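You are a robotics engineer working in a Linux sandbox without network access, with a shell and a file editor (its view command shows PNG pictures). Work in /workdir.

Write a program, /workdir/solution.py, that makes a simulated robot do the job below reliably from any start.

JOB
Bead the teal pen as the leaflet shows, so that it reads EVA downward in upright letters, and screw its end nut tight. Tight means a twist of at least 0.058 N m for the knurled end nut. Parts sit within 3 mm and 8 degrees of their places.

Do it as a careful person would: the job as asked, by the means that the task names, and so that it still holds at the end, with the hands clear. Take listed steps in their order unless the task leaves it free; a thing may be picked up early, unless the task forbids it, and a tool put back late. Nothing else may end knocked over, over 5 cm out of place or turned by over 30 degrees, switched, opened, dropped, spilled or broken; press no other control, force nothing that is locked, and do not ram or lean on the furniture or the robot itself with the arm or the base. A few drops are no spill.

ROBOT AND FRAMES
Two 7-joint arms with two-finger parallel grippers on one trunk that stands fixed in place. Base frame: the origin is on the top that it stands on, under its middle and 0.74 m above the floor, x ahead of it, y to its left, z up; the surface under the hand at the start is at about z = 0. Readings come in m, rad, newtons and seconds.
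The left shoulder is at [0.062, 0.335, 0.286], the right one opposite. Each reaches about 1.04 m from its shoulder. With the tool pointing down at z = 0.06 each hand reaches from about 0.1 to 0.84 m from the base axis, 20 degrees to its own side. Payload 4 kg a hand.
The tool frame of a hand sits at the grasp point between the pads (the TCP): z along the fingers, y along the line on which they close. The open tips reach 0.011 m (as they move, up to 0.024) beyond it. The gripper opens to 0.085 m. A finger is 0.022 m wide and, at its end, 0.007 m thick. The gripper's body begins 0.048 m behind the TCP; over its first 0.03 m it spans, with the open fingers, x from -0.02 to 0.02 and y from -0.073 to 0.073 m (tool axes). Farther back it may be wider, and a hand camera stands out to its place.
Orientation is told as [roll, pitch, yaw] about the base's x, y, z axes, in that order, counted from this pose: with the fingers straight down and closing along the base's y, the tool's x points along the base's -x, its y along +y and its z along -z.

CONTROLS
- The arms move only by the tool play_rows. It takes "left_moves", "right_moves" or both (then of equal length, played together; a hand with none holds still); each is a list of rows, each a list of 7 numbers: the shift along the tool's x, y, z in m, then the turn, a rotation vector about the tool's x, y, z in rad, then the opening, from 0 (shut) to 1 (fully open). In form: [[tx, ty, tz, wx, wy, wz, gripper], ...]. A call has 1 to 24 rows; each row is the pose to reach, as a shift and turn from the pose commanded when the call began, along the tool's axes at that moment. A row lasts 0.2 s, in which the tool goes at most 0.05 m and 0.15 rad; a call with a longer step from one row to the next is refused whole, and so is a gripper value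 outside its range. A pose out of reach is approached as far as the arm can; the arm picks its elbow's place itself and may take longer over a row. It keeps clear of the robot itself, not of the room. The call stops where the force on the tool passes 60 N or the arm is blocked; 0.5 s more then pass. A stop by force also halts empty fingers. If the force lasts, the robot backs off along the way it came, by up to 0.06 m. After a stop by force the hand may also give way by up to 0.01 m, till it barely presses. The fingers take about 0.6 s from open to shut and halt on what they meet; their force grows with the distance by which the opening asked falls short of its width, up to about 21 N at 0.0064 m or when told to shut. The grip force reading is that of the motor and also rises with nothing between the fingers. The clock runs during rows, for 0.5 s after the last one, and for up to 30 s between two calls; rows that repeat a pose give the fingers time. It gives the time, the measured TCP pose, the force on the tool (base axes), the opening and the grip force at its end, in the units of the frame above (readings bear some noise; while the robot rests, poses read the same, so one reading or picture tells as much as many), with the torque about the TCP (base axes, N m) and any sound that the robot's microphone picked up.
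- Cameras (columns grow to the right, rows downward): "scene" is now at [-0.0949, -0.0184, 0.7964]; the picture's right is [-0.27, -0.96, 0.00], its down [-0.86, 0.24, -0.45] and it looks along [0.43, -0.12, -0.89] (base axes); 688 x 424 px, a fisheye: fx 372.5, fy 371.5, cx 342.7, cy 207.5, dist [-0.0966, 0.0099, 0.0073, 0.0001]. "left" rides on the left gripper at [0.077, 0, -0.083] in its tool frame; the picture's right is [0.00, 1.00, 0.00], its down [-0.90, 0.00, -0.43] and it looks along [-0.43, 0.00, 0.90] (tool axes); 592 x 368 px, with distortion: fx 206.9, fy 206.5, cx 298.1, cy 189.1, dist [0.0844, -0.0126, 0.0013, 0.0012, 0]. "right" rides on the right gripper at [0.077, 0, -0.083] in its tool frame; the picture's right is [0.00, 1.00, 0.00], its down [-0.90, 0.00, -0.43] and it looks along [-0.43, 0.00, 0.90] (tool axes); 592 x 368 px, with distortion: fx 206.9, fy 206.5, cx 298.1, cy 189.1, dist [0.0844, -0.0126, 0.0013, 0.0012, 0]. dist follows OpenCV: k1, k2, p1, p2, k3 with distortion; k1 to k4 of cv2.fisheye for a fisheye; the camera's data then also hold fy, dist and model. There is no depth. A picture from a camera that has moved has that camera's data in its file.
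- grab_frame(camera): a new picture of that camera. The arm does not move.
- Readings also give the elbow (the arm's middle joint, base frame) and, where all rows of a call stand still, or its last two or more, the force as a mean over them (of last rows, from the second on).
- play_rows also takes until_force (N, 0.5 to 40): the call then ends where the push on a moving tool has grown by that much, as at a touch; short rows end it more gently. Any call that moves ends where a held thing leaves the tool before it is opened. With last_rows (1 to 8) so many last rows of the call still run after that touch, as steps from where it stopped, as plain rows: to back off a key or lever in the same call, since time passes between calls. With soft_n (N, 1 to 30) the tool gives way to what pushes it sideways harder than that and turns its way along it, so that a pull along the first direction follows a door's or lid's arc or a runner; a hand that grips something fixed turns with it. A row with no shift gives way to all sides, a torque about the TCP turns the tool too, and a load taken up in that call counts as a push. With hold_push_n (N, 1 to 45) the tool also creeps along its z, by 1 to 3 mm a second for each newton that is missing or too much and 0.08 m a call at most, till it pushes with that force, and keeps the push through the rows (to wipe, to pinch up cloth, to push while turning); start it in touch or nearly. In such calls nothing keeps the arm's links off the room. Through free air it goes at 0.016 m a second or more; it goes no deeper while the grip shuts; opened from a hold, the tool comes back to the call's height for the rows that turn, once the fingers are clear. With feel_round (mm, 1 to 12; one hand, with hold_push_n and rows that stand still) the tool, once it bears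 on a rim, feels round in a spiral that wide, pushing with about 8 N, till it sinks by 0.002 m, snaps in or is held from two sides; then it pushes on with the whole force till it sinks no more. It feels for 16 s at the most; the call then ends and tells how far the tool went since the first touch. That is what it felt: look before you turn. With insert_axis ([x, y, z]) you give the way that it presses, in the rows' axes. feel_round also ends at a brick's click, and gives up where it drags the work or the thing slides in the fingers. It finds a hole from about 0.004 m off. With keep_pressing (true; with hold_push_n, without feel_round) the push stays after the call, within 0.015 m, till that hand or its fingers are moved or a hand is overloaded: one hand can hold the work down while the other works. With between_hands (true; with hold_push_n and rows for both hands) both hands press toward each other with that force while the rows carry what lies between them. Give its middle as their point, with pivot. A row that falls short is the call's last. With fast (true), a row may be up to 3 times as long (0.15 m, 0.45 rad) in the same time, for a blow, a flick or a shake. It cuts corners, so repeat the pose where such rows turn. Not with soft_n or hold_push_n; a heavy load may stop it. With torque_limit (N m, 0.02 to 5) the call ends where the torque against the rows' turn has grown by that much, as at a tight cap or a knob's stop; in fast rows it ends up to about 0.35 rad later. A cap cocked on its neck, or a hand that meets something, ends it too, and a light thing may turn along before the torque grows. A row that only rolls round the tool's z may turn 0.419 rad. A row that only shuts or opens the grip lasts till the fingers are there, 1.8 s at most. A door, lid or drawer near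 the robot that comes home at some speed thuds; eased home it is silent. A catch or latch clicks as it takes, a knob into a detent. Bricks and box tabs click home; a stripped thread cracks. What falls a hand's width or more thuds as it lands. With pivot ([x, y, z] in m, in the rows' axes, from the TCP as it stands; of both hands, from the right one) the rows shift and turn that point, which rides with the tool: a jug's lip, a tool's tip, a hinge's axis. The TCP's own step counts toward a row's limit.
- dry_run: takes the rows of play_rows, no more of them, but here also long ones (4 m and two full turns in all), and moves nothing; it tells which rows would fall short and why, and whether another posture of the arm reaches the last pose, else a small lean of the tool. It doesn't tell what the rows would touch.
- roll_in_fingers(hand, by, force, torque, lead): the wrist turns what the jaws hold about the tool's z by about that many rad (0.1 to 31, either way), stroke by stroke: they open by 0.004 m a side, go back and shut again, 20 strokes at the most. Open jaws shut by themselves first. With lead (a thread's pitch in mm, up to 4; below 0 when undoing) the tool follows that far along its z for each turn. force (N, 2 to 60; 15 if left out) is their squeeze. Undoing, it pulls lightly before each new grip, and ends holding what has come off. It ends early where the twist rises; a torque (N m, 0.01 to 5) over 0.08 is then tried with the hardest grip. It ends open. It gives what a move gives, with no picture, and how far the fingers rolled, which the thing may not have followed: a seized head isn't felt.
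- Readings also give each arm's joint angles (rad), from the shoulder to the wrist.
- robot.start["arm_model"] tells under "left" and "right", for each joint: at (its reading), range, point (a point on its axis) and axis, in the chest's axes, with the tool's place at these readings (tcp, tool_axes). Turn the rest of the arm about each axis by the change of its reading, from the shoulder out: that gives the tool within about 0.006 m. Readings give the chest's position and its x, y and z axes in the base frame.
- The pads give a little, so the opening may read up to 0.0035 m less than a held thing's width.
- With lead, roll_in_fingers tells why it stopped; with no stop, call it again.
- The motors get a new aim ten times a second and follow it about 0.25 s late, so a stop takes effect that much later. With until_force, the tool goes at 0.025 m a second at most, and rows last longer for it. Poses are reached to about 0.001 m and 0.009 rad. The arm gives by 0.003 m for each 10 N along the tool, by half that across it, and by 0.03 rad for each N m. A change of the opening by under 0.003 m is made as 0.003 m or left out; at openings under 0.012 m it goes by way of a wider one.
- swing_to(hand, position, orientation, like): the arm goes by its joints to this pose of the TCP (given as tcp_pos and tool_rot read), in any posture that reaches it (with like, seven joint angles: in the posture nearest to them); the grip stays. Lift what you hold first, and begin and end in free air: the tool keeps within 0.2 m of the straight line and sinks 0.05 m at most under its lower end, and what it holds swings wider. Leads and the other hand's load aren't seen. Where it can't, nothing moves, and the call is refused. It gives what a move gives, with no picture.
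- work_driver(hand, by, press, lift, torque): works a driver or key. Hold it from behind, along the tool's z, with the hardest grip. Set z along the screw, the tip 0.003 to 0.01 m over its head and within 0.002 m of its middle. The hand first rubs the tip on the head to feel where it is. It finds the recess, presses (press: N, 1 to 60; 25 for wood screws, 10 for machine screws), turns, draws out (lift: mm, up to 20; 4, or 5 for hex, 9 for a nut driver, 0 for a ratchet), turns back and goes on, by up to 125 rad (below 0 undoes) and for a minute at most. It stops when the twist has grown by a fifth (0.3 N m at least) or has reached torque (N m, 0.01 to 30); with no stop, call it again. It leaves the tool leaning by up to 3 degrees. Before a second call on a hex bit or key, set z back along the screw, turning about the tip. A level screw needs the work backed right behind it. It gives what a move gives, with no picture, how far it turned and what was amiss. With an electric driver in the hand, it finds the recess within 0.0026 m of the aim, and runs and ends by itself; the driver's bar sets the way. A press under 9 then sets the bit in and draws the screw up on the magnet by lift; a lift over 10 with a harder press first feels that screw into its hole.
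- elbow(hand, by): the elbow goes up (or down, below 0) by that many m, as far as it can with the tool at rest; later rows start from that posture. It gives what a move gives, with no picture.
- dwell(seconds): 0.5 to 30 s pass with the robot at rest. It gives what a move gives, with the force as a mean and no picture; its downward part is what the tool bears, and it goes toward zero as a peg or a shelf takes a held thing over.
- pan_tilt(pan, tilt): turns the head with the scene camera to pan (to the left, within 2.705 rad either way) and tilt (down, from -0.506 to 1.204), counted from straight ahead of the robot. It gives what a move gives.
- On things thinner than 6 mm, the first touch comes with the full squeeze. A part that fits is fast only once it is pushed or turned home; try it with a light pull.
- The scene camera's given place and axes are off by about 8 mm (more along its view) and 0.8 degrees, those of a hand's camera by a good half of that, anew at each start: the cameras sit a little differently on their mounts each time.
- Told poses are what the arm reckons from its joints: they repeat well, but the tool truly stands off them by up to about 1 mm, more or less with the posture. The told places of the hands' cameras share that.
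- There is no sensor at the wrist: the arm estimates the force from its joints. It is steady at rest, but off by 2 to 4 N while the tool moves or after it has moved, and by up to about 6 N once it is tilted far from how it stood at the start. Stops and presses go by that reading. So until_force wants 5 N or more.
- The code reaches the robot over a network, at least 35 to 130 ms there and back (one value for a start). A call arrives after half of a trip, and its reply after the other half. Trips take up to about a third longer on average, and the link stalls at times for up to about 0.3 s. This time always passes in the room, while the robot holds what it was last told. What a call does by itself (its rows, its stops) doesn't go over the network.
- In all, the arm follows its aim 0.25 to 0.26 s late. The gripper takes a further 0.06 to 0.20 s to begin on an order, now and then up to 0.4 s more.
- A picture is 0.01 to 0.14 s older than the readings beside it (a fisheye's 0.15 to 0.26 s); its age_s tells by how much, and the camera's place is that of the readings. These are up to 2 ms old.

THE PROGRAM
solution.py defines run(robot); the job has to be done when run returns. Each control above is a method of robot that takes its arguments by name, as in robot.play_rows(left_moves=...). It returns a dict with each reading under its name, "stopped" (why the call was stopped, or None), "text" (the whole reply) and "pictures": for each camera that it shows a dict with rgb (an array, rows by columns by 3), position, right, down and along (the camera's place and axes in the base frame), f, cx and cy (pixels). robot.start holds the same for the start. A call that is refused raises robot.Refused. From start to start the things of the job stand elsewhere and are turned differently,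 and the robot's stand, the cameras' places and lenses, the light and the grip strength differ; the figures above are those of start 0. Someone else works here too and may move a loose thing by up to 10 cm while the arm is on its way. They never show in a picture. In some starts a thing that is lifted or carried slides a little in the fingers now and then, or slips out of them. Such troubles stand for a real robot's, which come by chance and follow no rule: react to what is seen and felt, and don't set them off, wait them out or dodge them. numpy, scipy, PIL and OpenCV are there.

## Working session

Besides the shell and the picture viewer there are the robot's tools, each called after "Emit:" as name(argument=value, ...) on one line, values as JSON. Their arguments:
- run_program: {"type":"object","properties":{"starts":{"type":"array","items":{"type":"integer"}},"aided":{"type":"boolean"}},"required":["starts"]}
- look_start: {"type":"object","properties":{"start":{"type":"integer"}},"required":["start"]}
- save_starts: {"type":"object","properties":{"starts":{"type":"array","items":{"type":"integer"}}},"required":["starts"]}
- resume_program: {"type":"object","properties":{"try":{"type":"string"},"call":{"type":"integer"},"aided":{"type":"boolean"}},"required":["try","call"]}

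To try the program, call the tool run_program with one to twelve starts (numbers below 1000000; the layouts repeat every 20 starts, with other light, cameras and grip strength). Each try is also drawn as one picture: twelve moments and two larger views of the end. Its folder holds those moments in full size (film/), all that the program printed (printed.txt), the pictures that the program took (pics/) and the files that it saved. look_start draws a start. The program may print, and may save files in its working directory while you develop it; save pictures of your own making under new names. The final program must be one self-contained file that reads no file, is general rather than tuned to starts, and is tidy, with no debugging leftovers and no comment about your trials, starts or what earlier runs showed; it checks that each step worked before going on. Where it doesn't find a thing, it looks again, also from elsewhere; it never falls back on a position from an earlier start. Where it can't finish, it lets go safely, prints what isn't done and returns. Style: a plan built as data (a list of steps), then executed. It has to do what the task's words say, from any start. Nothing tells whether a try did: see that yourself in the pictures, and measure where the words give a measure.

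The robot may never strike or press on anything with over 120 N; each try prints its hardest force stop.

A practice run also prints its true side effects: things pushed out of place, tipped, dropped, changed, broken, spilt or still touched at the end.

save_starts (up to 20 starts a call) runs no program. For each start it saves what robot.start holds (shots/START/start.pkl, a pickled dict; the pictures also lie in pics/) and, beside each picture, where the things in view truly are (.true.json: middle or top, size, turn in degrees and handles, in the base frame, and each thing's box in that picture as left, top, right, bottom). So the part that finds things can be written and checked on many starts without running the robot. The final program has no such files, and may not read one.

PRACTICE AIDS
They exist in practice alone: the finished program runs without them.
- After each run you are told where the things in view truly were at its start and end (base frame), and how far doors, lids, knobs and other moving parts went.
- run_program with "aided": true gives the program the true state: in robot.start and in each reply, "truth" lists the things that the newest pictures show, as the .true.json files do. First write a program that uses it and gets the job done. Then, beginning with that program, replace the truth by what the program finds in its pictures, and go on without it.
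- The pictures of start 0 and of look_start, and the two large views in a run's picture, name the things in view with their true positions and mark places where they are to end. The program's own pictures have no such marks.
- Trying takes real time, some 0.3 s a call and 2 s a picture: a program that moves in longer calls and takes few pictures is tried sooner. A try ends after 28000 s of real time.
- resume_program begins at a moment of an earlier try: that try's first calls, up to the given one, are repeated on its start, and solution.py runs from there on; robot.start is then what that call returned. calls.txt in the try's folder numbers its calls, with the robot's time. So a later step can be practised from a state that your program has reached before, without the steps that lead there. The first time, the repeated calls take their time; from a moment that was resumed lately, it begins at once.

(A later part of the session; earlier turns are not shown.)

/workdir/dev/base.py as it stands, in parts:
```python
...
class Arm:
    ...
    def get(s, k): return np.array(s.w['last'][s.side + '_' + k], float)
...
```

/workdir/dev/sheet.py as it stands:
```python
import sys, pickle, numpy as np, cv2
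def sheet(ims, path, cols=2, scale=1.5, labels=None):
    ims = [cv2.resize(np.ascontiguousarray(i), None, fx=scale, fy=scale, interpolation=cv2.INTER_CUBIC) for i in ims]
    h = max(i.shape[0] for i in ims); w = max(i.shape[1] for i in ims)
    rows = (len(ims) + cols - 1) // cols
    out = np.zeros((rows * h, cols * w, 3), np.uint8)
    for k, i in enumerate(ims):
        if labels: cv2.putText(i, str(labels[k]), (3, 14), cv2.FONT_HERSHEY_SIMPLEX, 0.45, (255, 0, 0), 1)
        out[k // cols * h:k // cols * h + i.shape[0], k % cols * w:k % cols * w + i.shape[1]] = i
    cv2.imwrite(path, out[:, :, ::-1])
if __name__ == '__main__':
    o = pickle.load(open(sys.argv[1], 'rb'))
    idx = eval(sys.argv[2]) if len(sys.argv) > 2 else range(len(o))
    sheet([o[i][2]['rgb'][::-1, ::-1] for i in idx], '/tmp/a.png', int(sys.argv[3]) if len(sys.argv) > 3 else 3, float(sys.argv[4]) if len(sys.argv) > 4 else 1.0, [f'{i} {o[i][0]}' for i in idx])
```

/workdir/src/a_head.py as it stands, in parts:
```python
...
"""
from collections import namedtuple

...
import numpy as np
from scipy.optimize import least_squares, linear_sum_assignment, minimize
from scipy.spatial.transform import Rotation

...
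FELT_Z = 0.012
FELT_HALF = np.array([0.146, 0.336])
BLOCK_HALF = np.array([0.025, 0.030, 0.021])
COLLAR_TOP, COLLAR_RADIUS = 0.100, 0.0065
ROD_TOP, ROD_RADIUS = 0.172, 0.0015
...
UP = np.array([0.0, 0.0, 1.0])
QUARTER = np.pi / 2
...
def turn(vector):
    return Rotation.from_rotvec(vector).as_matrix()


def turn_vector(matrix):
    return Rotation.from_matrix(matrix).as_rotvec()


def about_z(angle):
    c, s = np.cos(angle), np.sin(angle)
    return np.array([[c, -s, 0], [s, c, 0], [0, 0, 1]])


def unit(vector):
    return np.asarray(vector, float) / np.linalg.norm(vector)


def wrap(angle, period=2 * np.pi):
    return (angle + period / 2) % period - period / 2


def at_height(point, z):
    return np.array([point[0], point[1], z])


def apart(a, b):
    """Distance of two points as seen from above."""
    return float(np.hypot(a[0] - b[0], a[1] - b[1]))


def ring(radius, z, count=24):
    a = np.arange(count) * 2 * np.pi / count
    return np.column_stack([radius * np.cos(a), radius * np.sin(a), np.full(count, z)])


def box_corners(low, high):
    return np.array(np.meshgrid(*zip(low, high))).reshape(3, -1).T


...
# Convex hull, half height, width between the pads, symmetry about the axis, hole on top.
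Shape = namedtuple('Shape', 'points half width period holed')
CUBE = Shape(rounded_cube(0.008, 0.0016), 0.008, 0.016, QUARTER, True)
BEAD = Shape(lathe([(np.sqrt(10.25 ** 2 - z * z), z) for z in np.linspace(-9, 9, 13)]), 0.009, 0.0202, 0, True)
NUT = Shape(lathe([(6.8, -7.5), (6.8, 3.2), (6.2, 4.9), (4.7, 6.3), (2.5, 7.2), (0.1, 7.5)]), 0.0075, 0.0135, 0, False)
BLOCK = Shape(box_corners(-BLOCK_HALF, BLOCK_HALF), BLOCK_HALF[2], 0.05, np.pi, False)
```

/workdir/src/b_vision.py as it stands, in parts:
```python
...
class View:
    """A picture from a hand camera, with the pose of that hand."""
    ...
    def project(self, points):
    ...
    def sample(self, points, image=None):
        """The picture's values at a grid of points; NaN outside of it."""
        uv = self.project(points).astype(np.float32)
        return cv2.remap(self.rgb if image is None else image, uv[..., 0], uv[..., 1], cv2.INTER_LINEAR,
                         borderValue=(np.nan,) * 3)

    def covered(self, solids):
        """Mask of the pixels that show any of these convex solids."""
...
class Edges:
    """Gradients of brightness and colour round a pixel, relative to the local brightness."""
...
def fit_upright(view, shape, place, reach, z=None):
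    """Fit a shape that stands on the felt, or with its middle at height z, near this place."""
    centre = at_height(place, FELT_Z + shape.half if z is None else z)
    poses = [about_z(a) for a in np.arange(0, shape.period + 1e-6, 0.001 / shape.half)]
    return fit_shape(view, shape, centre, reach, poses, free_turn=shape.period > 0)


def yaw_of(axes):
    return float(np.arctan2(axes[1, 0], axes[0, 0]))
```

View /tmp/a.png

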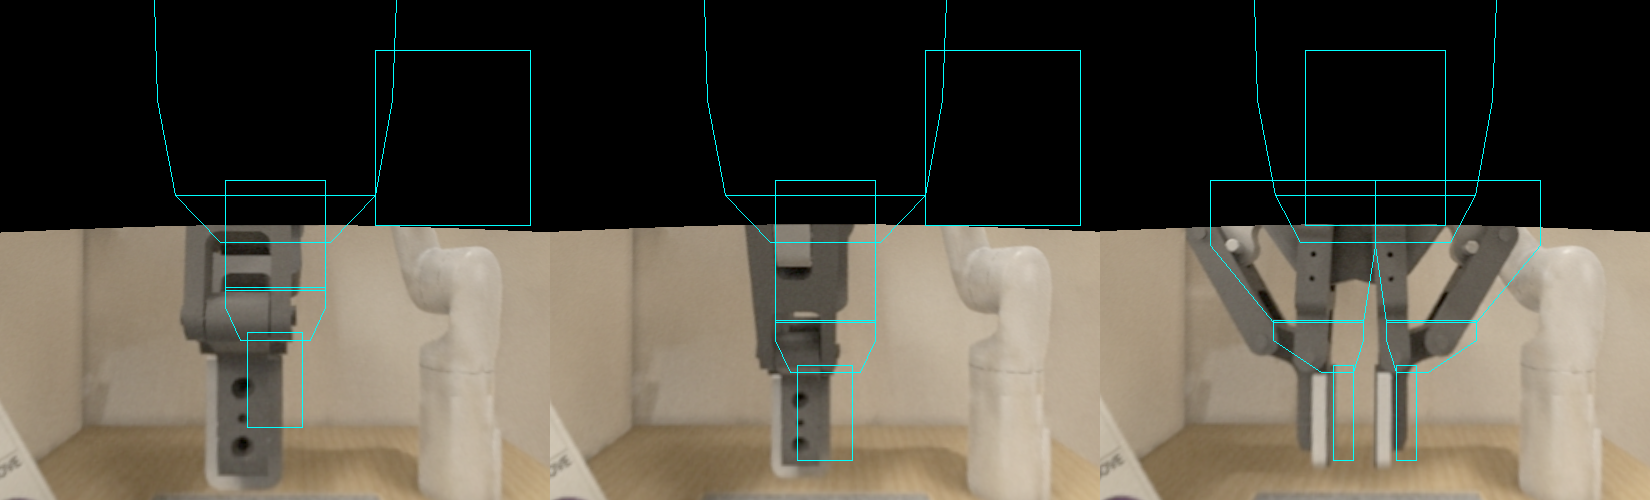

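```bash
cd /workdir; cat > src/c_hand.py <<'E'


# ----------------------------------------------------- the gripper as solids

TIP = 0.024
FULL_OPENING = 0.085


def hand_solids(opening):
    """Convex pieces of the gripper in its tool frame: pads and finger links, then body and camera."""
    gap = opening / 2
    tip = TIP - 0.013 * np.clip((opening - 0.03) / 0.055, 0, 1) ** 2

    def piece(*levels):
        return np.vstack([box_corners([-x, inner, z], [x, outer, z]) for z, x, inner, outer in levels])

    finger = [piece((tip, 0.011, gap, gap + 0.007), (tip - 0.006, 0.011, gap, gap + 0.013),
                    (tip - 0.038, 0.011, gap, gap + 0.013)),
              piece((tip - 0.036, 0.016, gap, gap + 0.014), (tip - 0.043, 0.018, gap, gap + 0.032),
                    (-0.066, 0.02, 0.005, max(0.067, gap + 0.031)), (-0.09, 0.02, 0.005, 0.062))]
    body = [piece((-0.048, 0.02, -0.02, 0.02), (-0.078, 0.02, -0.03, 0.03)),
            np.vstack([ring(0.025, -0.07, 12), ring(0.04, -0.08, 12), ring(0.047, -0.12, 12), ring(0.05, -0.22, 12)]),
            box_corners([0.04, -0.028, -0.14], [0.102, 0.028, -0.07])]
    return finger + [solid * [1, -1, 1] for solid in finger] + body
E
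cat > src/d_find.py <<'E'


# ------------------------------------------------------------ finding things

class Board:
    """The felt board, with the block that holds the pen in its middle."""

    def __init__(self, centre, yaw):
        self.centre = at_height(centre, 0)
        self.yaw = yaw
        self.axes = about_z(yaw)
        self.stack_top = COLLAR_TOP

    def to_base(self, local):
        return self.centre + np.asarray(local, float) @ self.axes.T

    def to_local(self, points):
        return (points - self.centre) @ self.axes

    def solids(self, margin):
        """The block, the pen with what is on it, and the rod."""
        def column(radius, low, high):
            return self.to_base(np.vstack([ring(radius + margin, z, 12) for z in (low, high + margin)]))

        block = np.sign(BLOCK.points) * (BLOCK_HALF + margin) + (FELT_Z + BLOCK.half) * UP
        stack = COLLAR_RADIUS if self.stack_top <= COLLAR_TOP else 0.011
        return [self.to_base(block), column(COLLAR_RADIUS, FELT_Z, COLLAR_TOP),
                column(stack, COLLAR_TOP, self.stack_top), column(ROD_RADIUS, COLLAR_TOP, ROD_TOP)]


def find_block(view):
    """Fit the block where a patch of its size is redder than its surroundings; None if there is none."""
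    x, y = np.meshgrid(np.arange(0.1, 0.56, 0.002), np.arange(-0.45, 0.45, 0.002), indexing='ij')
    rgb = view.sample(np.dstack([x, y, np.full_like(x, FELT_Z + 2 * BLOCK.half)])) + 10
    red = np.log(rgb[..., 0] / rgb[..., 1])
    beside = cv2.blur(np.nan_to_num(red, nan=1), (15, 15))
    around = np.sort([np.roll(beside, step, axis) for axis in (0, 1) for step in (-30, 30)], 0)[2]
    contrast = cv2.blur(np.nan_to_num(red, nan=-1), (25, 21)) - around
    contrast[:30] = contrast[-30:] = 0
    best = np.unravel_index(contrast.argmax(), contrast.shape)
    fit = fit_upright(view, BLOCK, (x[best], y[best]), 0.025)
    return fit if contrast[best] > 0.12 and fit.score > 1.45 else None


def hidden_pixels(view, board):
    """Pixels that show the robot's own fingers, the block or the pen."""
    fingers = [view.tool_place + solid * [1.15, 1, 1] @ view.tool_axes.T
               for solid in hand_solids(view.opening)[:5]]
    own = cv2.dilate(view.covered(fingers).astype(np.uint8), np.ones((7, 7), np.uint8)) > 0
    return own | view.covered(board.solids(0.002))


def colour_of(view, shape, fit, hidden):
    """Redness, yellowness and brightness of a fitted part against the felt round it, and their weight."""
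    body = shape.points @ fit.axes.T
    inside = view.covered([fit.centre + 0.9 * body]) & ~hidden
    around = view.covered([fit.centre + 3 * body]) & ~view.covered([fit.centre + 1.5 * body]) & ~hidden
    if inside.sum() < 10 or around.sum() < 10:
        return np.zeros(3), 0.0
    felt = np.median(view.rgb[around], 0) + 8
    pixels = view.rgb[inside]
    ratio = np.log((pixels + 8) / felt)
    light = ratio.mean(1)
    weight = (np.clip((252 - pixels.max(1)) / 12, 0, 1) * (light > np.percentile(light, 20))) + 0.01
    tint = np.average(ratio[:, :2] - ratio[:, 1:], 0, weight)
    return np.r_[tint, np.percentile(light, 70)], float(weight.mean())


def blobs(view, board, hidden):
    """Places on the felt where something stands out by colour or brightness, strongest first."""
    x, y = np.meshgrid(*(np.arange(-half, half, 0.001) for half in FELT_HALF + 0.01), indexing='ij')
    grid = board.to_base(np.dstack([x, y, np.full_like(x, FELT_Z + CUBE.half)]))
    felt = view.covered([board.to_base(np.r_[FELT_HALF * corner[:2] + 0.0, 0] * 0 + np.r_[FELT_HALF * corner[:2], FELT_Z])[None]
                         for corner in ()])
    return grid
E
python3 - <<'E'
import re
s=open('/workdir/src/d_find.py').read()
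i=s.index('def blobs(')
s=s[:i]+'''def blobs(view, board, hidden):
    """Places on the felt where something stands out by colour or brightness, strongest first."""
    x, y = np.meshgrid(*(np.arange(-half, half, 0.001) for half in FELT_HALF + 0.01), indexing='ij')
    grid = board.to_base(np.dstack([x, y, np.full_like(x, FELT_Z + CUBE.half)]))
    behind = board.to_local(view.place + (grid - view.place) * (view.place[2] - FELT_Z - 0.002)
                            / (view.place[2] - grid[..., 2:]))
    rgb = view.sample(grid, np.where(hidden[..., None], np.nan, view.rgb).astype(np.float32))
    seen = np.isfinite(rgb).all(2) & (np.abs(behind[..., :2]) < FELT_HALF - 0.003).all(2)
    if seen.sum() < 1000:
        return []
    nearest = distance_transform_edt(~cv2.erode(seen.astype(np.uint8), np.ones((9, 9))).astype(bool),
                                     return_distances=False, return_indices=True)
    rgb = np.nan_to_num(rgb)
    felt = cv2.medianBlur(cv2.blur(rgb[tuple(nearest)], (3, 3)).astype(np.uint8), 51).astype(np.float32)
    ratio = np.log((cv2.GaussianBlur(rgb, (0, 0), 1) + 8) / (felt + 8))
    colour = np.hypot(ratio[..., 0] - ratio[..., 1], ratio[..., 1] - ratio[..., 2]) / 0.25
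    bright = ratio.mean(2) / np.clip(0.8 * np.log(263 / (felt.mean(2) + 8)), 0.1, 0.45)
    seen = cv2.erode(seen.astype(np.uint8), np.ones((3, 3))) > 0
    strength = cv2.GaussianBlur(np.minimum(np.maximum(colour, bright), 1.3) * seen, (0, 0), 4)
    peaks = (strength >= cv2.dilate(strength, np.ones((17, 17)))) & (strength > 0.4)
    return list(grid[peaks][np.argsort(-strength[peaks])][:12])
'''
open('/workdir/src/d_find.py','w').write(s)
s=open('/workdir/src/a_head.py').read().replace('from scipy.optimize','from scipy.ndimage import distance_transform_edt\nfrom scipy.optimize')
open('/workdir/src/a_head.py','w').write(s)
E
cat > /tmp/t4.py <<'E'
import sys,pickle,glob,time; sys.path.insert(0,'dev')
for f in 'a_head b_vision c_hand d_find'.split(): exec(open(f'src/{f}.py').read())
from sheet import sheet
np.set_printoptions(suppress=True,linewidth=200,precision=2)
M=pickle.load(open('/tmp/M.pkl','rb'))
SH={'purple':BEAD,'knurled':NUT}; N=('yellow','pink','white','green','blue','purple','knurled')
D=[]; ims=[]
for f in sorted(glob.glob('runs/012_*/e.pkl')):
    o=pickle.load(open(f,'rb'))
    T={}
    for x in o:
        for t in x[3]['truth']: T[t['name'].split()[0]]=t
    vs=[View(x[2],0.085,M[f]) for x in o]
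    b=find_block(vs[0]); board=Board(b.centre,wrap(yaw_of(b.axes),np.pi))
    line=[]
    for k,v in enumerate(vs):
        h=hidden_pixels(v,board); bl=blobs(v,board,h); found=[]; false=0
        for p in bl:
            n=min(N,key=lambda n:apart(T[n]['centre'],p) if n in T else 9)
            d=apart(T[n]['centre'],p)
            if d>0.012: n='none'; false+=1
            found.append(n)
            fs=[fit_upright(v,s,p,0.007) for s in (CUBE,BEAD,NUT)]
            cs=[colour_of(v,s,q,h) for s,q in zip((CUBE,BEAD,NUT),fs)]
            D.append((f[9:16],k,n,d,[q.score for q in fs],cs,[apart(q.centre,T[n]['centre']) if n in T else 0 for q in fs],p))
        miss=[n for n in N if n in T and n not in found and 8<v.project(np.array(T[n]['centre']))[0]<584 and 8<v.project(np.array(T[n]['centre']))[1]<360 and not h[tuple(v.project(np.array(T[n]['centre']))[::-1].astype(int))]]
        line.append(f'{len(bl)-false}+{false} {miss if miss else ""}')
    print(f[9:16],line)
pickle.dump(D,open('/tmp/D.pkl','wb'))
for n in N+('none',):
    r=[d for d in D if d[2]==n]; j={'purple':1,'knurled':2}.get(n,0)
    if not r: continue
    print(n,len(r),'blobd',np.percentile([d[3]*1e3 for d in r],[50,100]),'fitd',np.percentile([d[6][j]*1e3 for d in r],[50,95,100]),'score',np.percentile([d[4][j] for d in r],[0,5,50,100]),'margin',np.percentile([d[4][j]-max(np.delete(d[4],j)) for d in r],[0,5,50]))
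    print('    col',*np.percentile([d[5][j][0] for d in r],[0,5,50,95,100],axis=0).T)
E
python3 /tmp/t4.py
```

```text
start20 ['7+0 ', '7+0 ', '4+0 ', '7+0 ', '7+0 ']
start21 ['7+0 ', '7+1 ', '3+0 ', '7+0 ', '7+0 ']
start22 ['7+0 ', '7+0 ', '5+0 ', '7+0 ', '7+0 ']
start24 ['7+0 ', '7+0 ', '4+0 ', '7+0 ', '7+0 ']
start25 ['7+0 ', '7+0 ', '4+0 ', '7+0 ', '6+0 ']
start26 ['7+0 ', '6+0 ', '4+0 ', '7+0 ', '7+0 ']
start27 ['7+0 ', '7+0 ', '4+0 ', '7+0 ', '6+0 ']
start28 ['6+0 ', '6+0 ', '2+0 ', '7+5 ', '6+0 ']
start29 ['7+0 ', '6+0 ', '4+0 ', '7+0 ', '6+0 ']
start30 ['7+2 ', '7+0 ', '5+0 ', '7+1 ', '7+2 ']
start31 ['7+5 ', '7+0 ', '6+0 ', '7+1 ', '7+0 ']
start32 ['7+0 ', '6+1 ', '4+0 ', '7+0 ', '7+0 ']
yellow 58 blobd [1.8  5.09] fitd [0.87 2.3  2.7 ] score [2.03 2.25 2.73 3.21] margin [0.01 0.03 0.17]
    col [0.   0.03 0.11 0.13 0.14] [0.17 0.33 0.51 0.59 0.61] [0.16 0.29 0.5  0.63 0.67]
pink 54 blobd [1.57 8.08] fitd [0.82 2.37 2.63] score [1.91 1.97 2.44 2.97] margin [0.06 0.07 0.2 ]
    col [0.05 0.15 0.28 0.36 0.38] [-0.11 -0.1  -0.08 -0.05 -0.02] [0.2  0.31 0.54 0.65 0.67]
white 58 blobd [3.48 7.63] fitd [1.04 2.96 3.74] score [1.25 1.96 2.38 3.07] margin [-0.01  0.09  0.29]
    col [-0.04 -0.02  0.01  0.03  0.04] [-0.04 -0.01  0.03  0.06  0.07] [0.36 0.42 0.7  0.8  0.81]
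green 48 blobd [2.08 4.93] fitd [0.9  2.76 3.11] score [1.96 2.02 2.31 2.69] margin [0.04 0.06 0.22]
    col [-0.31 -0.3  -0.26 -0.18 -0.17] [0.1  0.12 0.19 0.22 0.23] [0.23 0.28 0.39 0.51 0.56]
blue 60 blobd [2.22 6.67] fitd [0.94 2.23 3.03] score [1.93 2.06 2.33 2.61] margin [0.04 0.06 0.12]
    col [-0.26 -0.25 -0.23 -0.21 -0.2 ] [-0.22 -0.21 -0.18 -0.15 -0.14] [0.29 0.31 0.43 0.51 0.53]
purple 52 blobd [1.15 8.78] fitd [0.94 3.17 3.29] score [1.26 1.5  2.23 2.47] margin [-0.08  0.05  0.14]
    col [0.29 0.29 0.35 0.4  0.44] [-0.62 -0.57 -0.51 -0.44 -0.41] [-0.34 -0.14  0.03  0.19  0.22]
knurled 46 blobd [1.57 9.63] fitd [0.95 2.79 3.11] score [1.25 1.68 2.06 2.37] margin [0.06 0.15 0.53]
    col [0.12 0.13 0.16 0.2  0.21] [0.34 0.37 0.47 0.59 0.63] [-0.42 -0.22  0.02  0.23  0.27]
none 18 blobd [122.82 168.28] fitd [0. 0. 0.] score [0.47 0.48 0.56 1.13] margin [-0.23 -0.09  0.01]
    col [-0.16 -0.04 -0.    0.02  0.08] [-0.08 -0.08  0.    0.03  0.11] [-0.11 -0.03  0.05  0.1   0.1 ]
```

```bash
cd /workdir; cut -c1-230 runs/011_start3/printed.txt | sed 's/[a-z]*.., //g' | head -30; python3 - <<'E'
import pickle
o=pickle.load(open('runs/010_start3/e.pkl','rb'))
d=o[1][3]; print(d['left_joint angles'], d['right_joint angles'], d['left_elbow'])
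s=pickle.load(open('shots/2/start.pkl','rb'))
print([j['range'] for j in s['arm_model']['left']['joints']] if 'joints' in s['arm_model']['left'] else list(s['arm_model']['left'].keys()))
E
```

```text
roll t 328.7 [0.3148 0.0285 0.1918] [ 0.004 -0.009  2.937] F [-0.4  0.2  0.9] T [0.01 0.04 0.03] w 0.0216 0.1 ['fingers rolled: 9.12'strokes: 'stopped: the twist at the wrist rose to the torque asked for']
roll 328.7 [0.3148 0.0285 0.1918] 168.3 J7 -0.892 Tz 0.03 0.3 Fz 0.9 [('-85.('-85.('157.('58.('-86.0)] the twist at the wrist rose to the torque asked for []
open 329.9 [0.3148 0.0285 0.1919] 168.3 J7 -0.892 Tz 0.03 0.29 Fz 1.0 [('-85.('-85.('157.('58.('-86.0)] None []
back 331.6 [0.3153 0.0286 0.192 ] -105.9 J7 -0.009 Tz 0.01 0.29 Fz 0.5 [('-85.('-85.('157.('58.('-86.0)] None []
fwd 332.8 [0.3148 0.0285 0.1915] -111.4 J7 -0.089 Tz 0.05 0.28 Fz 2.6 [('-85.('-85.('157.('58.('-86.0)] None []
shut 334.5 [0.3149 0.0285 0.1916] -111.4 J7 -0.087 Tz 0.08 0.22 Fz 2.6 [('-85.('-85.('157.('58.('-86.0)] None []
step 335.5 [0.3149 0.0286 0.1916] -113.8 J7 -0.124 Tz 0.13 0.16 Fz 2.7 [('-86.('-86.('156.('56.('-87.0)] None []
step 336.4 [0.3148 0.0285 0.1916] -115.9 J7 -0.154 Tz 0.05 0.16 Fz 2.3 [('-86.('-87.('156.('54.('-87.0)] None []
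step 337.4 [0.3149 0.0286 0.1916] -118.4 J7 -0.188 Tz 0.14 0.15 Fz 3.1 [('-88.('-89.('154.('51.('-89.0)] None []
step 338.4 [0.315  0.0285 0.1916] -120.6 J7 -0.22 Tz 0.07 0.16 Fz 2.7 [('-90.('-90.('152.('49.('-90.0)] None []
step 339.3 [0.315  0.0286 0.1916] -122.7 J7 -0.251 Tz 0.08 0.16 Fz 2.8 [('-91.('-92.('150.('47.('-92.0)] None []
step 340.3 [0.3149 0.0287 0.1916] -125.3 J7 -0.288 Tz 0.08 0.15 Fz 2.3 [('-93.('-94.('148.('44.('-94.0)] None []
step 341.2 [0.315  0.0287 0.1916] -127.5 J7 -0.319 Tz 0.02 0.16 Fz 1.8 [('-95.('-96.('146.('42.('-96.0)] None []
step 342.2 [0.315  0.0287 0.1916] -129.9 J7 -0.354 Tz 0.08 0.17 Fz 2.0 [('-97.('-98.('144.('40.('-98.0)] None []
step 343.1 [0.3147 0.0284 0.1915] -138.3 J7 -0.482 Tz 0.08 0.14 Fz 1.9 [('-102.('-104.('138.('34.('-103.0)] None []
step 344.1 [0.3149 0.0285 0.1915] -147.1 J7 -0.614 Tz 0.12 0.17 Fz 2.7 [('-102.('-104.('138.('33.('-103.0)] None []
step 345.0 [0.315  0.0286 0.1915] -155.6 J7 -0.744 Tz 0.01 0.26 Fz 0.6 [('-102.('-104.('138.('33.('-103.0)] None []
step 346.0 [0.315  0.0285 0.1916] -164.1 J7 -0.867 Tz 0.01 0.22 Fz -0.5 [('-102.('-104.('138.('33.('-103.0)] None []
step 346.9 [0.315  0.0288 0.1914] -172.7 J7 -1.0 Tz 0.01 0.2 Fz 1.4 [('-105.('-106.('136.('30.('-105.0)] None []
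step 347.9 [0.315  0.0288 0.1918] 178.8 J7 -1.126 Tz 0.09 0.21 Fz 0.4 [('-112.('-114.('128.('23.('-113.0)] None []
step 348.8 [0.3148 0.0283 0.1915] 170.1 J7 -1.264 Tz 0.18 0.19 Fz 0.7 [('-120.('-122.('120.('14.('-120.0)] None []
step 349.8 [0.3151 0.0286 0.1915] 161.6 J7 -1.395 Tz 0.11 0.18 Fz 2.2 [('-127.('-129.('113.('6.('-128.0)] None []
 t 349.8 [0.3151 0.0286 0.1915] [ 0.005 -0.003  2.821] F [0.  0.  2.2] T [ 0.1  -0.01  0.11] w 0.0135 25.9 []
[2.135, -1.916, 2.166, 2.339, 0.187, 0.094, 2.056] [0.414, 0.56, -0.822, 1.677, 0.45, 1.103, 1.777] [0.2849, 0.6579, 0.148]
['at', 'range', 'point', 'axis', 'slides', 'tcp', 'tool_axes']
```

```bash
cd /workdir; python3 - <<'E'
s=open('src/a_head.py').read()
s+='''
# Redness, yellowness and brightness against the felt, as logarithms of ratios.
Part = namedtuple('Part', 'shape colour')
PARTS = {
    'yellow A cube': Part(CUBE, np.array([0.11, 0.51, 0.50])),
    'pink V cube': Part(CUBE, np.array([0.28, -0.08, 0.54])),
    'white E cube': Part(CUBE, np.array([0.01, 0.03, 0.70])),
    'green spare cube': Part(CUBE, np.array([-0.26, 0.19, 0.39])),
    'blue spare cube': Part(CUBE, np.array([-0.23, -0.18, 0.43])),
    'purple bead': Part(BEAD, np.array([0.35, -0.51, 0.03])),
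    'end nut': Part(NUT, np.array([0.16, 0.47, 0.02])),
}


class Setback(Exception):
    """A step did not work out; it can be tried again."""
'''
s=s.replace("from scipy.spatial.transform","from scipy.spatial import ConvexHull\nfrom scipy.spatial.transform")
s=s.replace("Shape = namedtuple('Shape', 'points half width period holed')","Shape = namedtuple('Shape', 'name points half width period holed')")
for n in ('CUBE','BEAD','NUT','BLOCK'): s=s.replace(f"{n} = Shape(",f"{n} = Shape('{n.lower()}', ")
open('src/a_head.py','w').write(s)
E
cat >> src/d_find.py <<'E'


def colour_misfit(part, colour, weight):
    """Squared distance of a colour from the part's; glare (a low weight) may have paled it."""
    tint = part.colour[:2]
    share = np.clip(colour[:2] @ tint / (tint @ tint), 0.3 + 0.5 * weight, 1.2)
    return (min(np.sum((colour[:2] - share * tint) ** 2) / 0.05 ** 2, 25)
            + min((colour[2] - part.colour[2]) ** 2 / 0.17 ** 2, 6))


Sighting = namedtuple('Sighting', 'view place fits costs weight')


def sight(view, place, hidden):
    """Fit every kind of part at this place and rate how well each one matches."""
    fits = {shape.name: fit_upright(view, shape, place, 0.007) for shape in (CUBE, BEAD, NUT)}
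    colours = {shape.name: colour_of(view, shape, fits[shape.name], hidden) for shape in (CUBE, BEAD, NUT)}
    kind = max(fits, key=lambda k: fits[k].score)
    if fits[kind].score < 1.4 or not colours[kind][1]:
        return None
    costs = {name: colour_misfit(part, *colours[part.shape.name])
             + min((fits[kind].score - fits[part.shape.name].score) / 0.05, 6) for name, part in PARTS.items()}
    return Sighting(view, fits[kind].centre, fits, costs, colours[kind][1])


def identify(views, board, names, known):
    """Match the things that lie on the felt with these names.

    Gives the sightings of each name that was found, and the places of all that was seen.
    """
    groups = []
    for view in views:
        hidden = hidden_pixels(view, board)
        for seen in filter(None, (sight(view, place, hidden) for place in blobs(view, board, hidden))):
            group = next((g for g in groups if apart(g[0].place, seen.place) < 0.009), None)
            if group is None:
                groups.append([seen])
            elif group[-1].view is not view:
                group.append(seen)
    costs = np.full((len(names), len(groups) + len(names)), 12.0)
    for i, name in enumerate(names):
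        for j, group in enumerate(groups):
            stayed = name in known and apart(known[name].centre, group[0].place) < 0.006
            costs[i, j] = (np.average([s.costs[name] for s in group], weights=[s.weight for s in group])
                           - 0.5 * (len(group) - 1) - 5 * stayed)
    found = {names[i]: groups[j] for i, j in zip(*linear_sum_assignment(costs)) if j < len(groups)}
    return found, [group[0].place for group in groups]


def find_rod(views, board, guess, length):
    """The tip of the rod and the score of its fit, from the top `length` of it in several views."""
    guess, foot = at_height(guess, ROD_TOP), board.centre + (FELT_Z + BLOCK.half) * UP
    steps = np.arange(-0.0044, 0.0045, 0.0002)
    tips = guess + np.stack(np.meshgrid(steps, steps, [0.0]), -1).reshape(-1, 3)
    shares = np.linspace(0.001, length, 12) / (ROD_TOP - foot[2])
    axes = tips[:, None] + shares[:, None] * (foot - tips)[:, None]
    scores = np.zeros(len(tips))
    for view in views:
        edges = Edges(view, view.project(guess - length / 2 * UP), 45, brightness=1.0)
        side = unit(np.cross(guess - view.place, UP))
        along = unit(view.project(guess - 0.001 * UP) - view.project(guess))
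        normals = np.tile([along[1], -along[0]], (len(shares), 1))
        for sign in (1, -1):
            scores += edges.strength(view.project(axes + sign * ROD_RADIUS * side), normals) / (2 * len(views))
    return tips[scores.argmax()], scores.max()
E
cat > src/e_arm.py <<'E'


# ---------------------------------------------------------------------- arms

FINGERS_DOWN = np.diag([-1.0, 1.0, -1.0])


def hand_axes(yaw, tilt=0.0):
    """Tool axes; a positive tilt, about the closing line, raises the camera."""
    return about_z(yaw) @ turn([0, tilt, 0]) @ FINGERS_DOWN


class Arm:
    """One arm. Rows count from the commanded pose, so that is tracked as `aim` and `aim_axes`."""

    def __init__(self, robot, side):
        self.robot, self.side = robot, side
        self.reply = robot.start
        self.opening = FULL_OPENING
        self.mount = np.zeros(6)
        self.yaw = 0.0
        self.follow(0.0, 1.0)

    def read(self, key):
        return np.array(self.reply[f'{self.side}_{key}'], float)

    @property
    def place(self):
        return self.read('tcp_pos')

    @property
    def axes(self):
        return Rotation.from_euler('xyz', self.read('tool_rot')).as_matrix() @ FINGERS_DOWN

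    @property
    def width(self):
        return float(self.read('grip_width'))

    def follow(self, turned, share):
        """Draw the tracked aim toward the readings by this share; `turned` tells yaw's whole turns."""
        if share == 1:
            self.aim, self.aim_axes = self.place, self.axes
        else:
            self.aim = self.aim + share * (self.place - self.aim)
            self.aim_axes = self.aim_axes @ turn(share * turn_vector(self.aim_axes.T @ self.axes))
        x, y, z = self.aim_axes.T
        self.yaw += turned + wrap(np.arctan2(-y[0], y[1]) - self.yaw - turned)
        self.tilt = np.arctan2(x[2], -z[2])

    def play(self, rows, turned=0.0, share=0.25, **guards):
        """Play rows of shift and turn at the present opening; gives why they were stopped, if so."""
        moves = [[*map(float, row), min(self.opening / FULL_OPENING, 1.0)] for row in rows]
        self.reply = self.robot.play_rows(**{f'{self.side}_moves': moves}, **guards)
        self.aim = self.aim + self.aim_axes @ rows[-1][:3]
        self.aim_axes = self.aim_axes @ turn(rows[-1][3:])
        stopped = self.reply['stopped']
        yielded = stopped or guards.keys() & {'hold_push_n', 'soft_n'}
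        self.follow(turned / 2, 1 if yielded or np.linalg.norm(self.aim - self.place) > 0.004 else share)
        return stopped

    def path(self, place, yaw, tilt, step, turn_step=0.135):
        count = int(np.ceil(max(np.linalg.norm(place - self.aim) / step,
                                np.hypot(yaw - self.yaw, tilt - self.tilt) / turn_step, 1)))
        return np.linspace([*self.aim, self.yaw, self.tilt], [*place, yaw, tilt], count + 1)[1:]

    def rows(self, poses):
        return [np.r_[(pose[:3] - self.aim) @ self.aim_axes, turn_vector(self.aim_axes.T @ hand_axes(*pose[3:]))]
                for pose in poses]

    def travel(self, place, yaw=None, tilt=None, step=0.04, **options):
        """Go straight to a pose; gives why the arm was stopped on the way, if so."""
        yaw, tilt = self.yaw if yaw is None else yaw, self.tilt if tilt is None else tilt
        poses = self.path(np.asarray(place, float), yaw, tilt, step)
        for part in np.array_split(poses, np.ceil(len(poses) / 22)):
            stopped = self.play(self.rows(part), part[-1][3] - self.yaw, **options)
            if stopped:
                return stopped
            off = np.linalg.norm(turn_vector(self.axes.T @ hand_axes(*part[-1][3:])))
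            if np.linalg.norm(self.place - part[-1][:3]) > 0.008 or off > 0.08:
                raise Setback(f'the {self.side} arm fell short of a pose')
        return None

    def move(self, *pose, **options):
        """Travel through free air."""
        stopped = self.travel(*pose, **options)
        if stopped:
            raise Setback(f'the {self.side} arm was stopped: {stopped}')

    def touch(self, place, step=0.004):
        """Go slowly toward a place; True if something was met on the way."""
        return bool(self.travel(place, step=step, share=0, until_force=7))

    def rise(self, z):
        if self.aim[2] < z - 0.002:
            self.move(at_height(self.aim, z))

    def grip(self, opening, **options):
        self.opening = opening
        return self.play([np.zeros(6)] * 4, share=0, **options)

    def look(self):
        picture = self.robot.grab_frame(camera=self.side)['pictures'][self.side]
        return View(picture, self.width, self.mount)
E
cat > src/f_grasp.py <<'E'


# ------------------------------------------------------------ choosing grasps

YAW_RANGE = (-4.7, 0.1)
TIP_CLEARANCE = 0.0025

# `shift` sets the pads off along the tool's x; a `square` grasp is fit for threading.
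Grasp = namedtuple('Grasp', 'yaw tilt shift opening square')


def grasp_place(centre, grasp):
    """The TCP that puts the pads round this point with their tips just clear of the felt."""
    axes = hand_axes(grasp.yaw, grasp.tilt)
    middle = centre + grasp.shift * axes[:, 0]
    tip_z = FELT_Z + TIP_CLEARANCE + 0.009 * abs(np.sin(grasp.tilt))
    return middle + ((middle[2] - tip_z) / np.cos(grasp.tilt) - TIP) * axes[:, 2]


class Room:
    """What the hand has to keep clear of, as balls, and the leaflet that leans behind the board."""

    def __init__(self, board, others):
        self.board = board
        wall = np.vstack([np.linspace(a * BLOCK_HALF, b * BLOCK_HALF, 14) for a, b in
                          [((1, 1, 0), (1, -1, 0)), ((1, -1, 0), (-1, -1, 0)),
                           ((-1, -1, 0), (-1, 1, 0)), ((-1, 1, 0), (1, 1, 0))]])
        balls = [(*board.to_base(p + z * UP), 0) for p in wall for z in FELT_Z + BLOCK.half * np.array([0.4, 1.2, 2])]
        for z in np.arange(ROD_TOP, 0.05, -0.004):
            loaded = z < board.stack_top and board.stack_top > COLLAR_TOP
            radius = 0.011 if loaded else COLLAR_RADIUS if z < COLLAR_TOP else ROD_RADIUS
            balls.append((*at_height(board.centre, z), radius + 0.003))
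        balls += [(*at_height(place, FELT_Z + CUBE.half), 0.011) for place in others]
        self.balls = np.array(balls)
        self.hands = {}

    def clearance(self, place, grasp):
        if grasp.opening not in self.hands:
            solids = hand_solids(grasp.opening)
            self.hands[grasp.opening] = np.vstack(solids), [ConvexHull(s).equations for s in solids]
        corners, pieces = self.hands[grasp.opening]
        axes = hand_axes(grasp.yaw, grasp.tilt)
        balls = (self.balls[:, :3] - place) @ axes
        gaps = [((balls @ faces[:, :3].T + faces[:, 3]).max(1) - self.balls[:, 3]).min() for faces in pieces]
        corners = place + corners @ axes.T
        x, _, z = self.board.to_local(corners).T
        leaflet = 0.9 * (FELT_HALF[0] + 0.012 + 0.48 * z - x).min()
        trunk = np.hypot(*corners[:, :2].T).min() - 0.11
        return min(*gaps, leaflet, trunk)


def choose_grasp(room, shape, fit):
    """The best way to take a part: square from above if there is room, else leaning or askew."""
    first = yaw_of(fit.axes) % np.radians(15) if shape.period else 0.0
    rated = []
    for yaw in np.arange(first - 2 * np.pi, YAW_RANGE[1], np.radians(15)):
        askew = abs(wrap(yaw - yaw_of(fit.axes), QUARTER)) if shape.period else 0.0
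        width = shape.width + 0.005 * np.sin(2 * askew)
        for tilt, shift, slack in product((0, 0.2, -0.2, 0.4, -0.4), (0, 0.004, -0.004), (0.018, 0.009)):
            if yaw < YAW_RANGE[0]:
                break
            grasp = Grasp(yaw, tilt, shift, round(width + slack, 3), askew < 0.01 and not tilt and not shift)
            gap = room.clearance(grasp_place(fit.centre, grasp), grasp)
            if gap > 0.0015:
                cost = (1000 * max(0.008 - gap, 0) + (slack < 0.01) + 0.4 * abs(yaw + 0.5)
                        + 5 * (not grasp.square) + 4 * abs(tilt) + 200 * abs(shift) + 6 * askew)
                rated.append((cost, grasp))
    if not rated:
        raise Setback('there is no room for the fingers')
    return min(rated)[1]


def free_spot(board, others, near):
    """A place on the felt with room all round, close to `near`."""
    spots = [board.to_base([x, y, 0]) for x in np.arange(-0.06, 0.061, 0.02) for y in np.arange(-0.26, 0.261, 0.02)]
    return min((spot for spot in spots if apart(spot, board.centre) > 0.11),
               key=lambda spot: apart(spot, near) - 10 * min([0.06] + [apart(spot, other) for other in others]))
E
sed -i 's/^from collections import namedtuple/from collections import namedtuple\nfrom itertools import product/' src/a_head.py
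cat > /tmp/t5.py <<'E'
import sys,pickle,glob,time,json; sys.path.insert(0,'dev')
for f in 'a_head b_vision c_hand d_find e_arm f_grasp'.split(): exec(open(f'src/{f}.py').read())
for s in range(20):
    T={}
    for c in ('scene','left','right'):
        for t in json.load(open(f'shots/{s}/pics/000_{c}.true.json'))['things']: T[t['name'].split()[0]]=t
    board=Board(T['teal']['centre'],0); left=[n for n in ('yellow','pink','white','purple','knurled','green','blue') if n in T]; out=[]
    t0=time.time()
    for n in list(left[:-2]):
        left.remove(n); room=Room(board,[T[k]['centre'] for k in left]); sh={'purple':BEAD,'knurled':NUT}.get(n,CUBE)
        fit=Fit(np.array(T[n]['centre']),about_z(np.radians(T[n]['yaw'])),2)
        try:
            g=choose_grasp(room,sh,fit); gap=room.clearance(grasp_place(fit.centre,g),g)
            out.append(f"{n[:2]} {np.degrees(g.yaw):.0f}"+('' if g.square else f" T{g.tilt} S{g.shift*1e3:.0f} A{np.degrees(wrap(g.yaw-yaw_of(fit.axes),QUARTER)) if sh.period else 0:.0f}")+f" o{g.opening*1e3:.0f} g{gap*1e3:.0f}")
        except Setback: out.append(n+' NONE')
        board.stack_top+=2*sh.half
    print(s,' | '.join(out),round(time.time()-t0,1))
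E
python3 /tmp/t5.py
```

```text
0 ye -108 o34 g10 | pi -13 o34 g8 | wh -13 o34 g23 0.5
1 ye -59 o34 g10 | pi -209 o34 g16 | wh -94 o34 g5 | pu -30 o38 g35 | kn -30 o32 g20 0.7
2 ye -185 T-0.2 S0 A-0 o34 g10 | pi 3 T-0.2 S4 A-30 o38 g10 | wh -6 o34 g9 | pu -30 o38 g69 | kn -30 o32 g18 0.7
3 ye -37 o34 g29 | pi -38 o34 g17 | wh -11 o34 g37 | pu -30 o38 g50 | kn -60 o32 g26 0.7
4 ye -42 o34 g23 | pi -81 o34 g24 | wh -238 o34 g16 | pu -30 o38 g56 | kn -30 o32 g72 0.7
5 ye -185 T-0.2 S0 A15 o36 g10 | pi -28 o34 g22 | wh -23 o34 g26 | pu -30 o38 g13 | kn -30 o32 g111 0.7
6 ye -0 o34 g35 | pi -82 o34 g25 | wh -260 T-0.2 S4 A15 o36 g8 0.4
7 ye -110 o34 g30 | pi -74 o34 g12 | wh -26 o34 g33 | pu -30 o38 g97 | kn -30 o32 g93 0.8
8 ye -24 o34 g30 | pi -44 o34 g26 | wh -33 o34 g4 | pu -30 o38 g31 | kn -30 o32 g96 0.7
9 ye -44 o34 g12 | pi -77 o34 g4 | wh -120 o34 g23 | pu -30 o38 g80 | kn -30 o32 g25 0.8
10 ye -10 o34 g10 | pi -52 o34 g14 | wh -16 o34 g50 | pu -30 o38 g36 | kn -30 o32 g109 0.8
11 ye -74 o34 g32 | pi -67 o34 g22 | wh -39 o34 g20 | pu -30 o38 g27 | kn -30 o32 g71 0.8
12 ye -186 o34 g15 | pi -112 o34 g11 | wh -103 T-0.2 S0 A-0 o34 g8 | pu -30 o38 g66 | kn -30 o32 g74 0.7
13 ye -31 o34 g12 | pi -64 T0.4 S-4 A-0 o25 g2 | wh -82 o34 g13 | pu -30 o38 g17 | kn -30 o32 g112 0.7
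14 ye -114 T0.4 S0 A-0 o34 g8 | pi -62 o34 g26 | wh 3 o34 g14 | pu -30 o38 g44 | kn -0 o32 g20 0.7
15 ye -105 T-0.2 S0 A15 o36 g7 | pi -38 T0.2 S0 A-0 o34 g9 | wh -42 o34 g17 | pu -30 o38 g68 | kn -30 o32 g71 0.7
16 ye -121 T0 S0 A15 o36 g6 | pi -21 o34 g16 | wh -185 T-0.2 S0 A-0 o34 g8 0.5
17 ye -63 o34 g23 | pi -61 o34 g65 | wh -93 o34 g16 | pu -30 o38 g7 | kn -30 o32 g61 0.7
18 ye -20 o34 g16 | pi -59 o34 g40 | wh -19 o34 g28 | pu -30 o38 g87 | kn -30 o32 g49 0.6
19 ye -30 o34 g9 | pi -37 o34 g27 | wh -101 o34 g9 | pu -30 o38 g18 | kn -30 o32 g18 0.7
```

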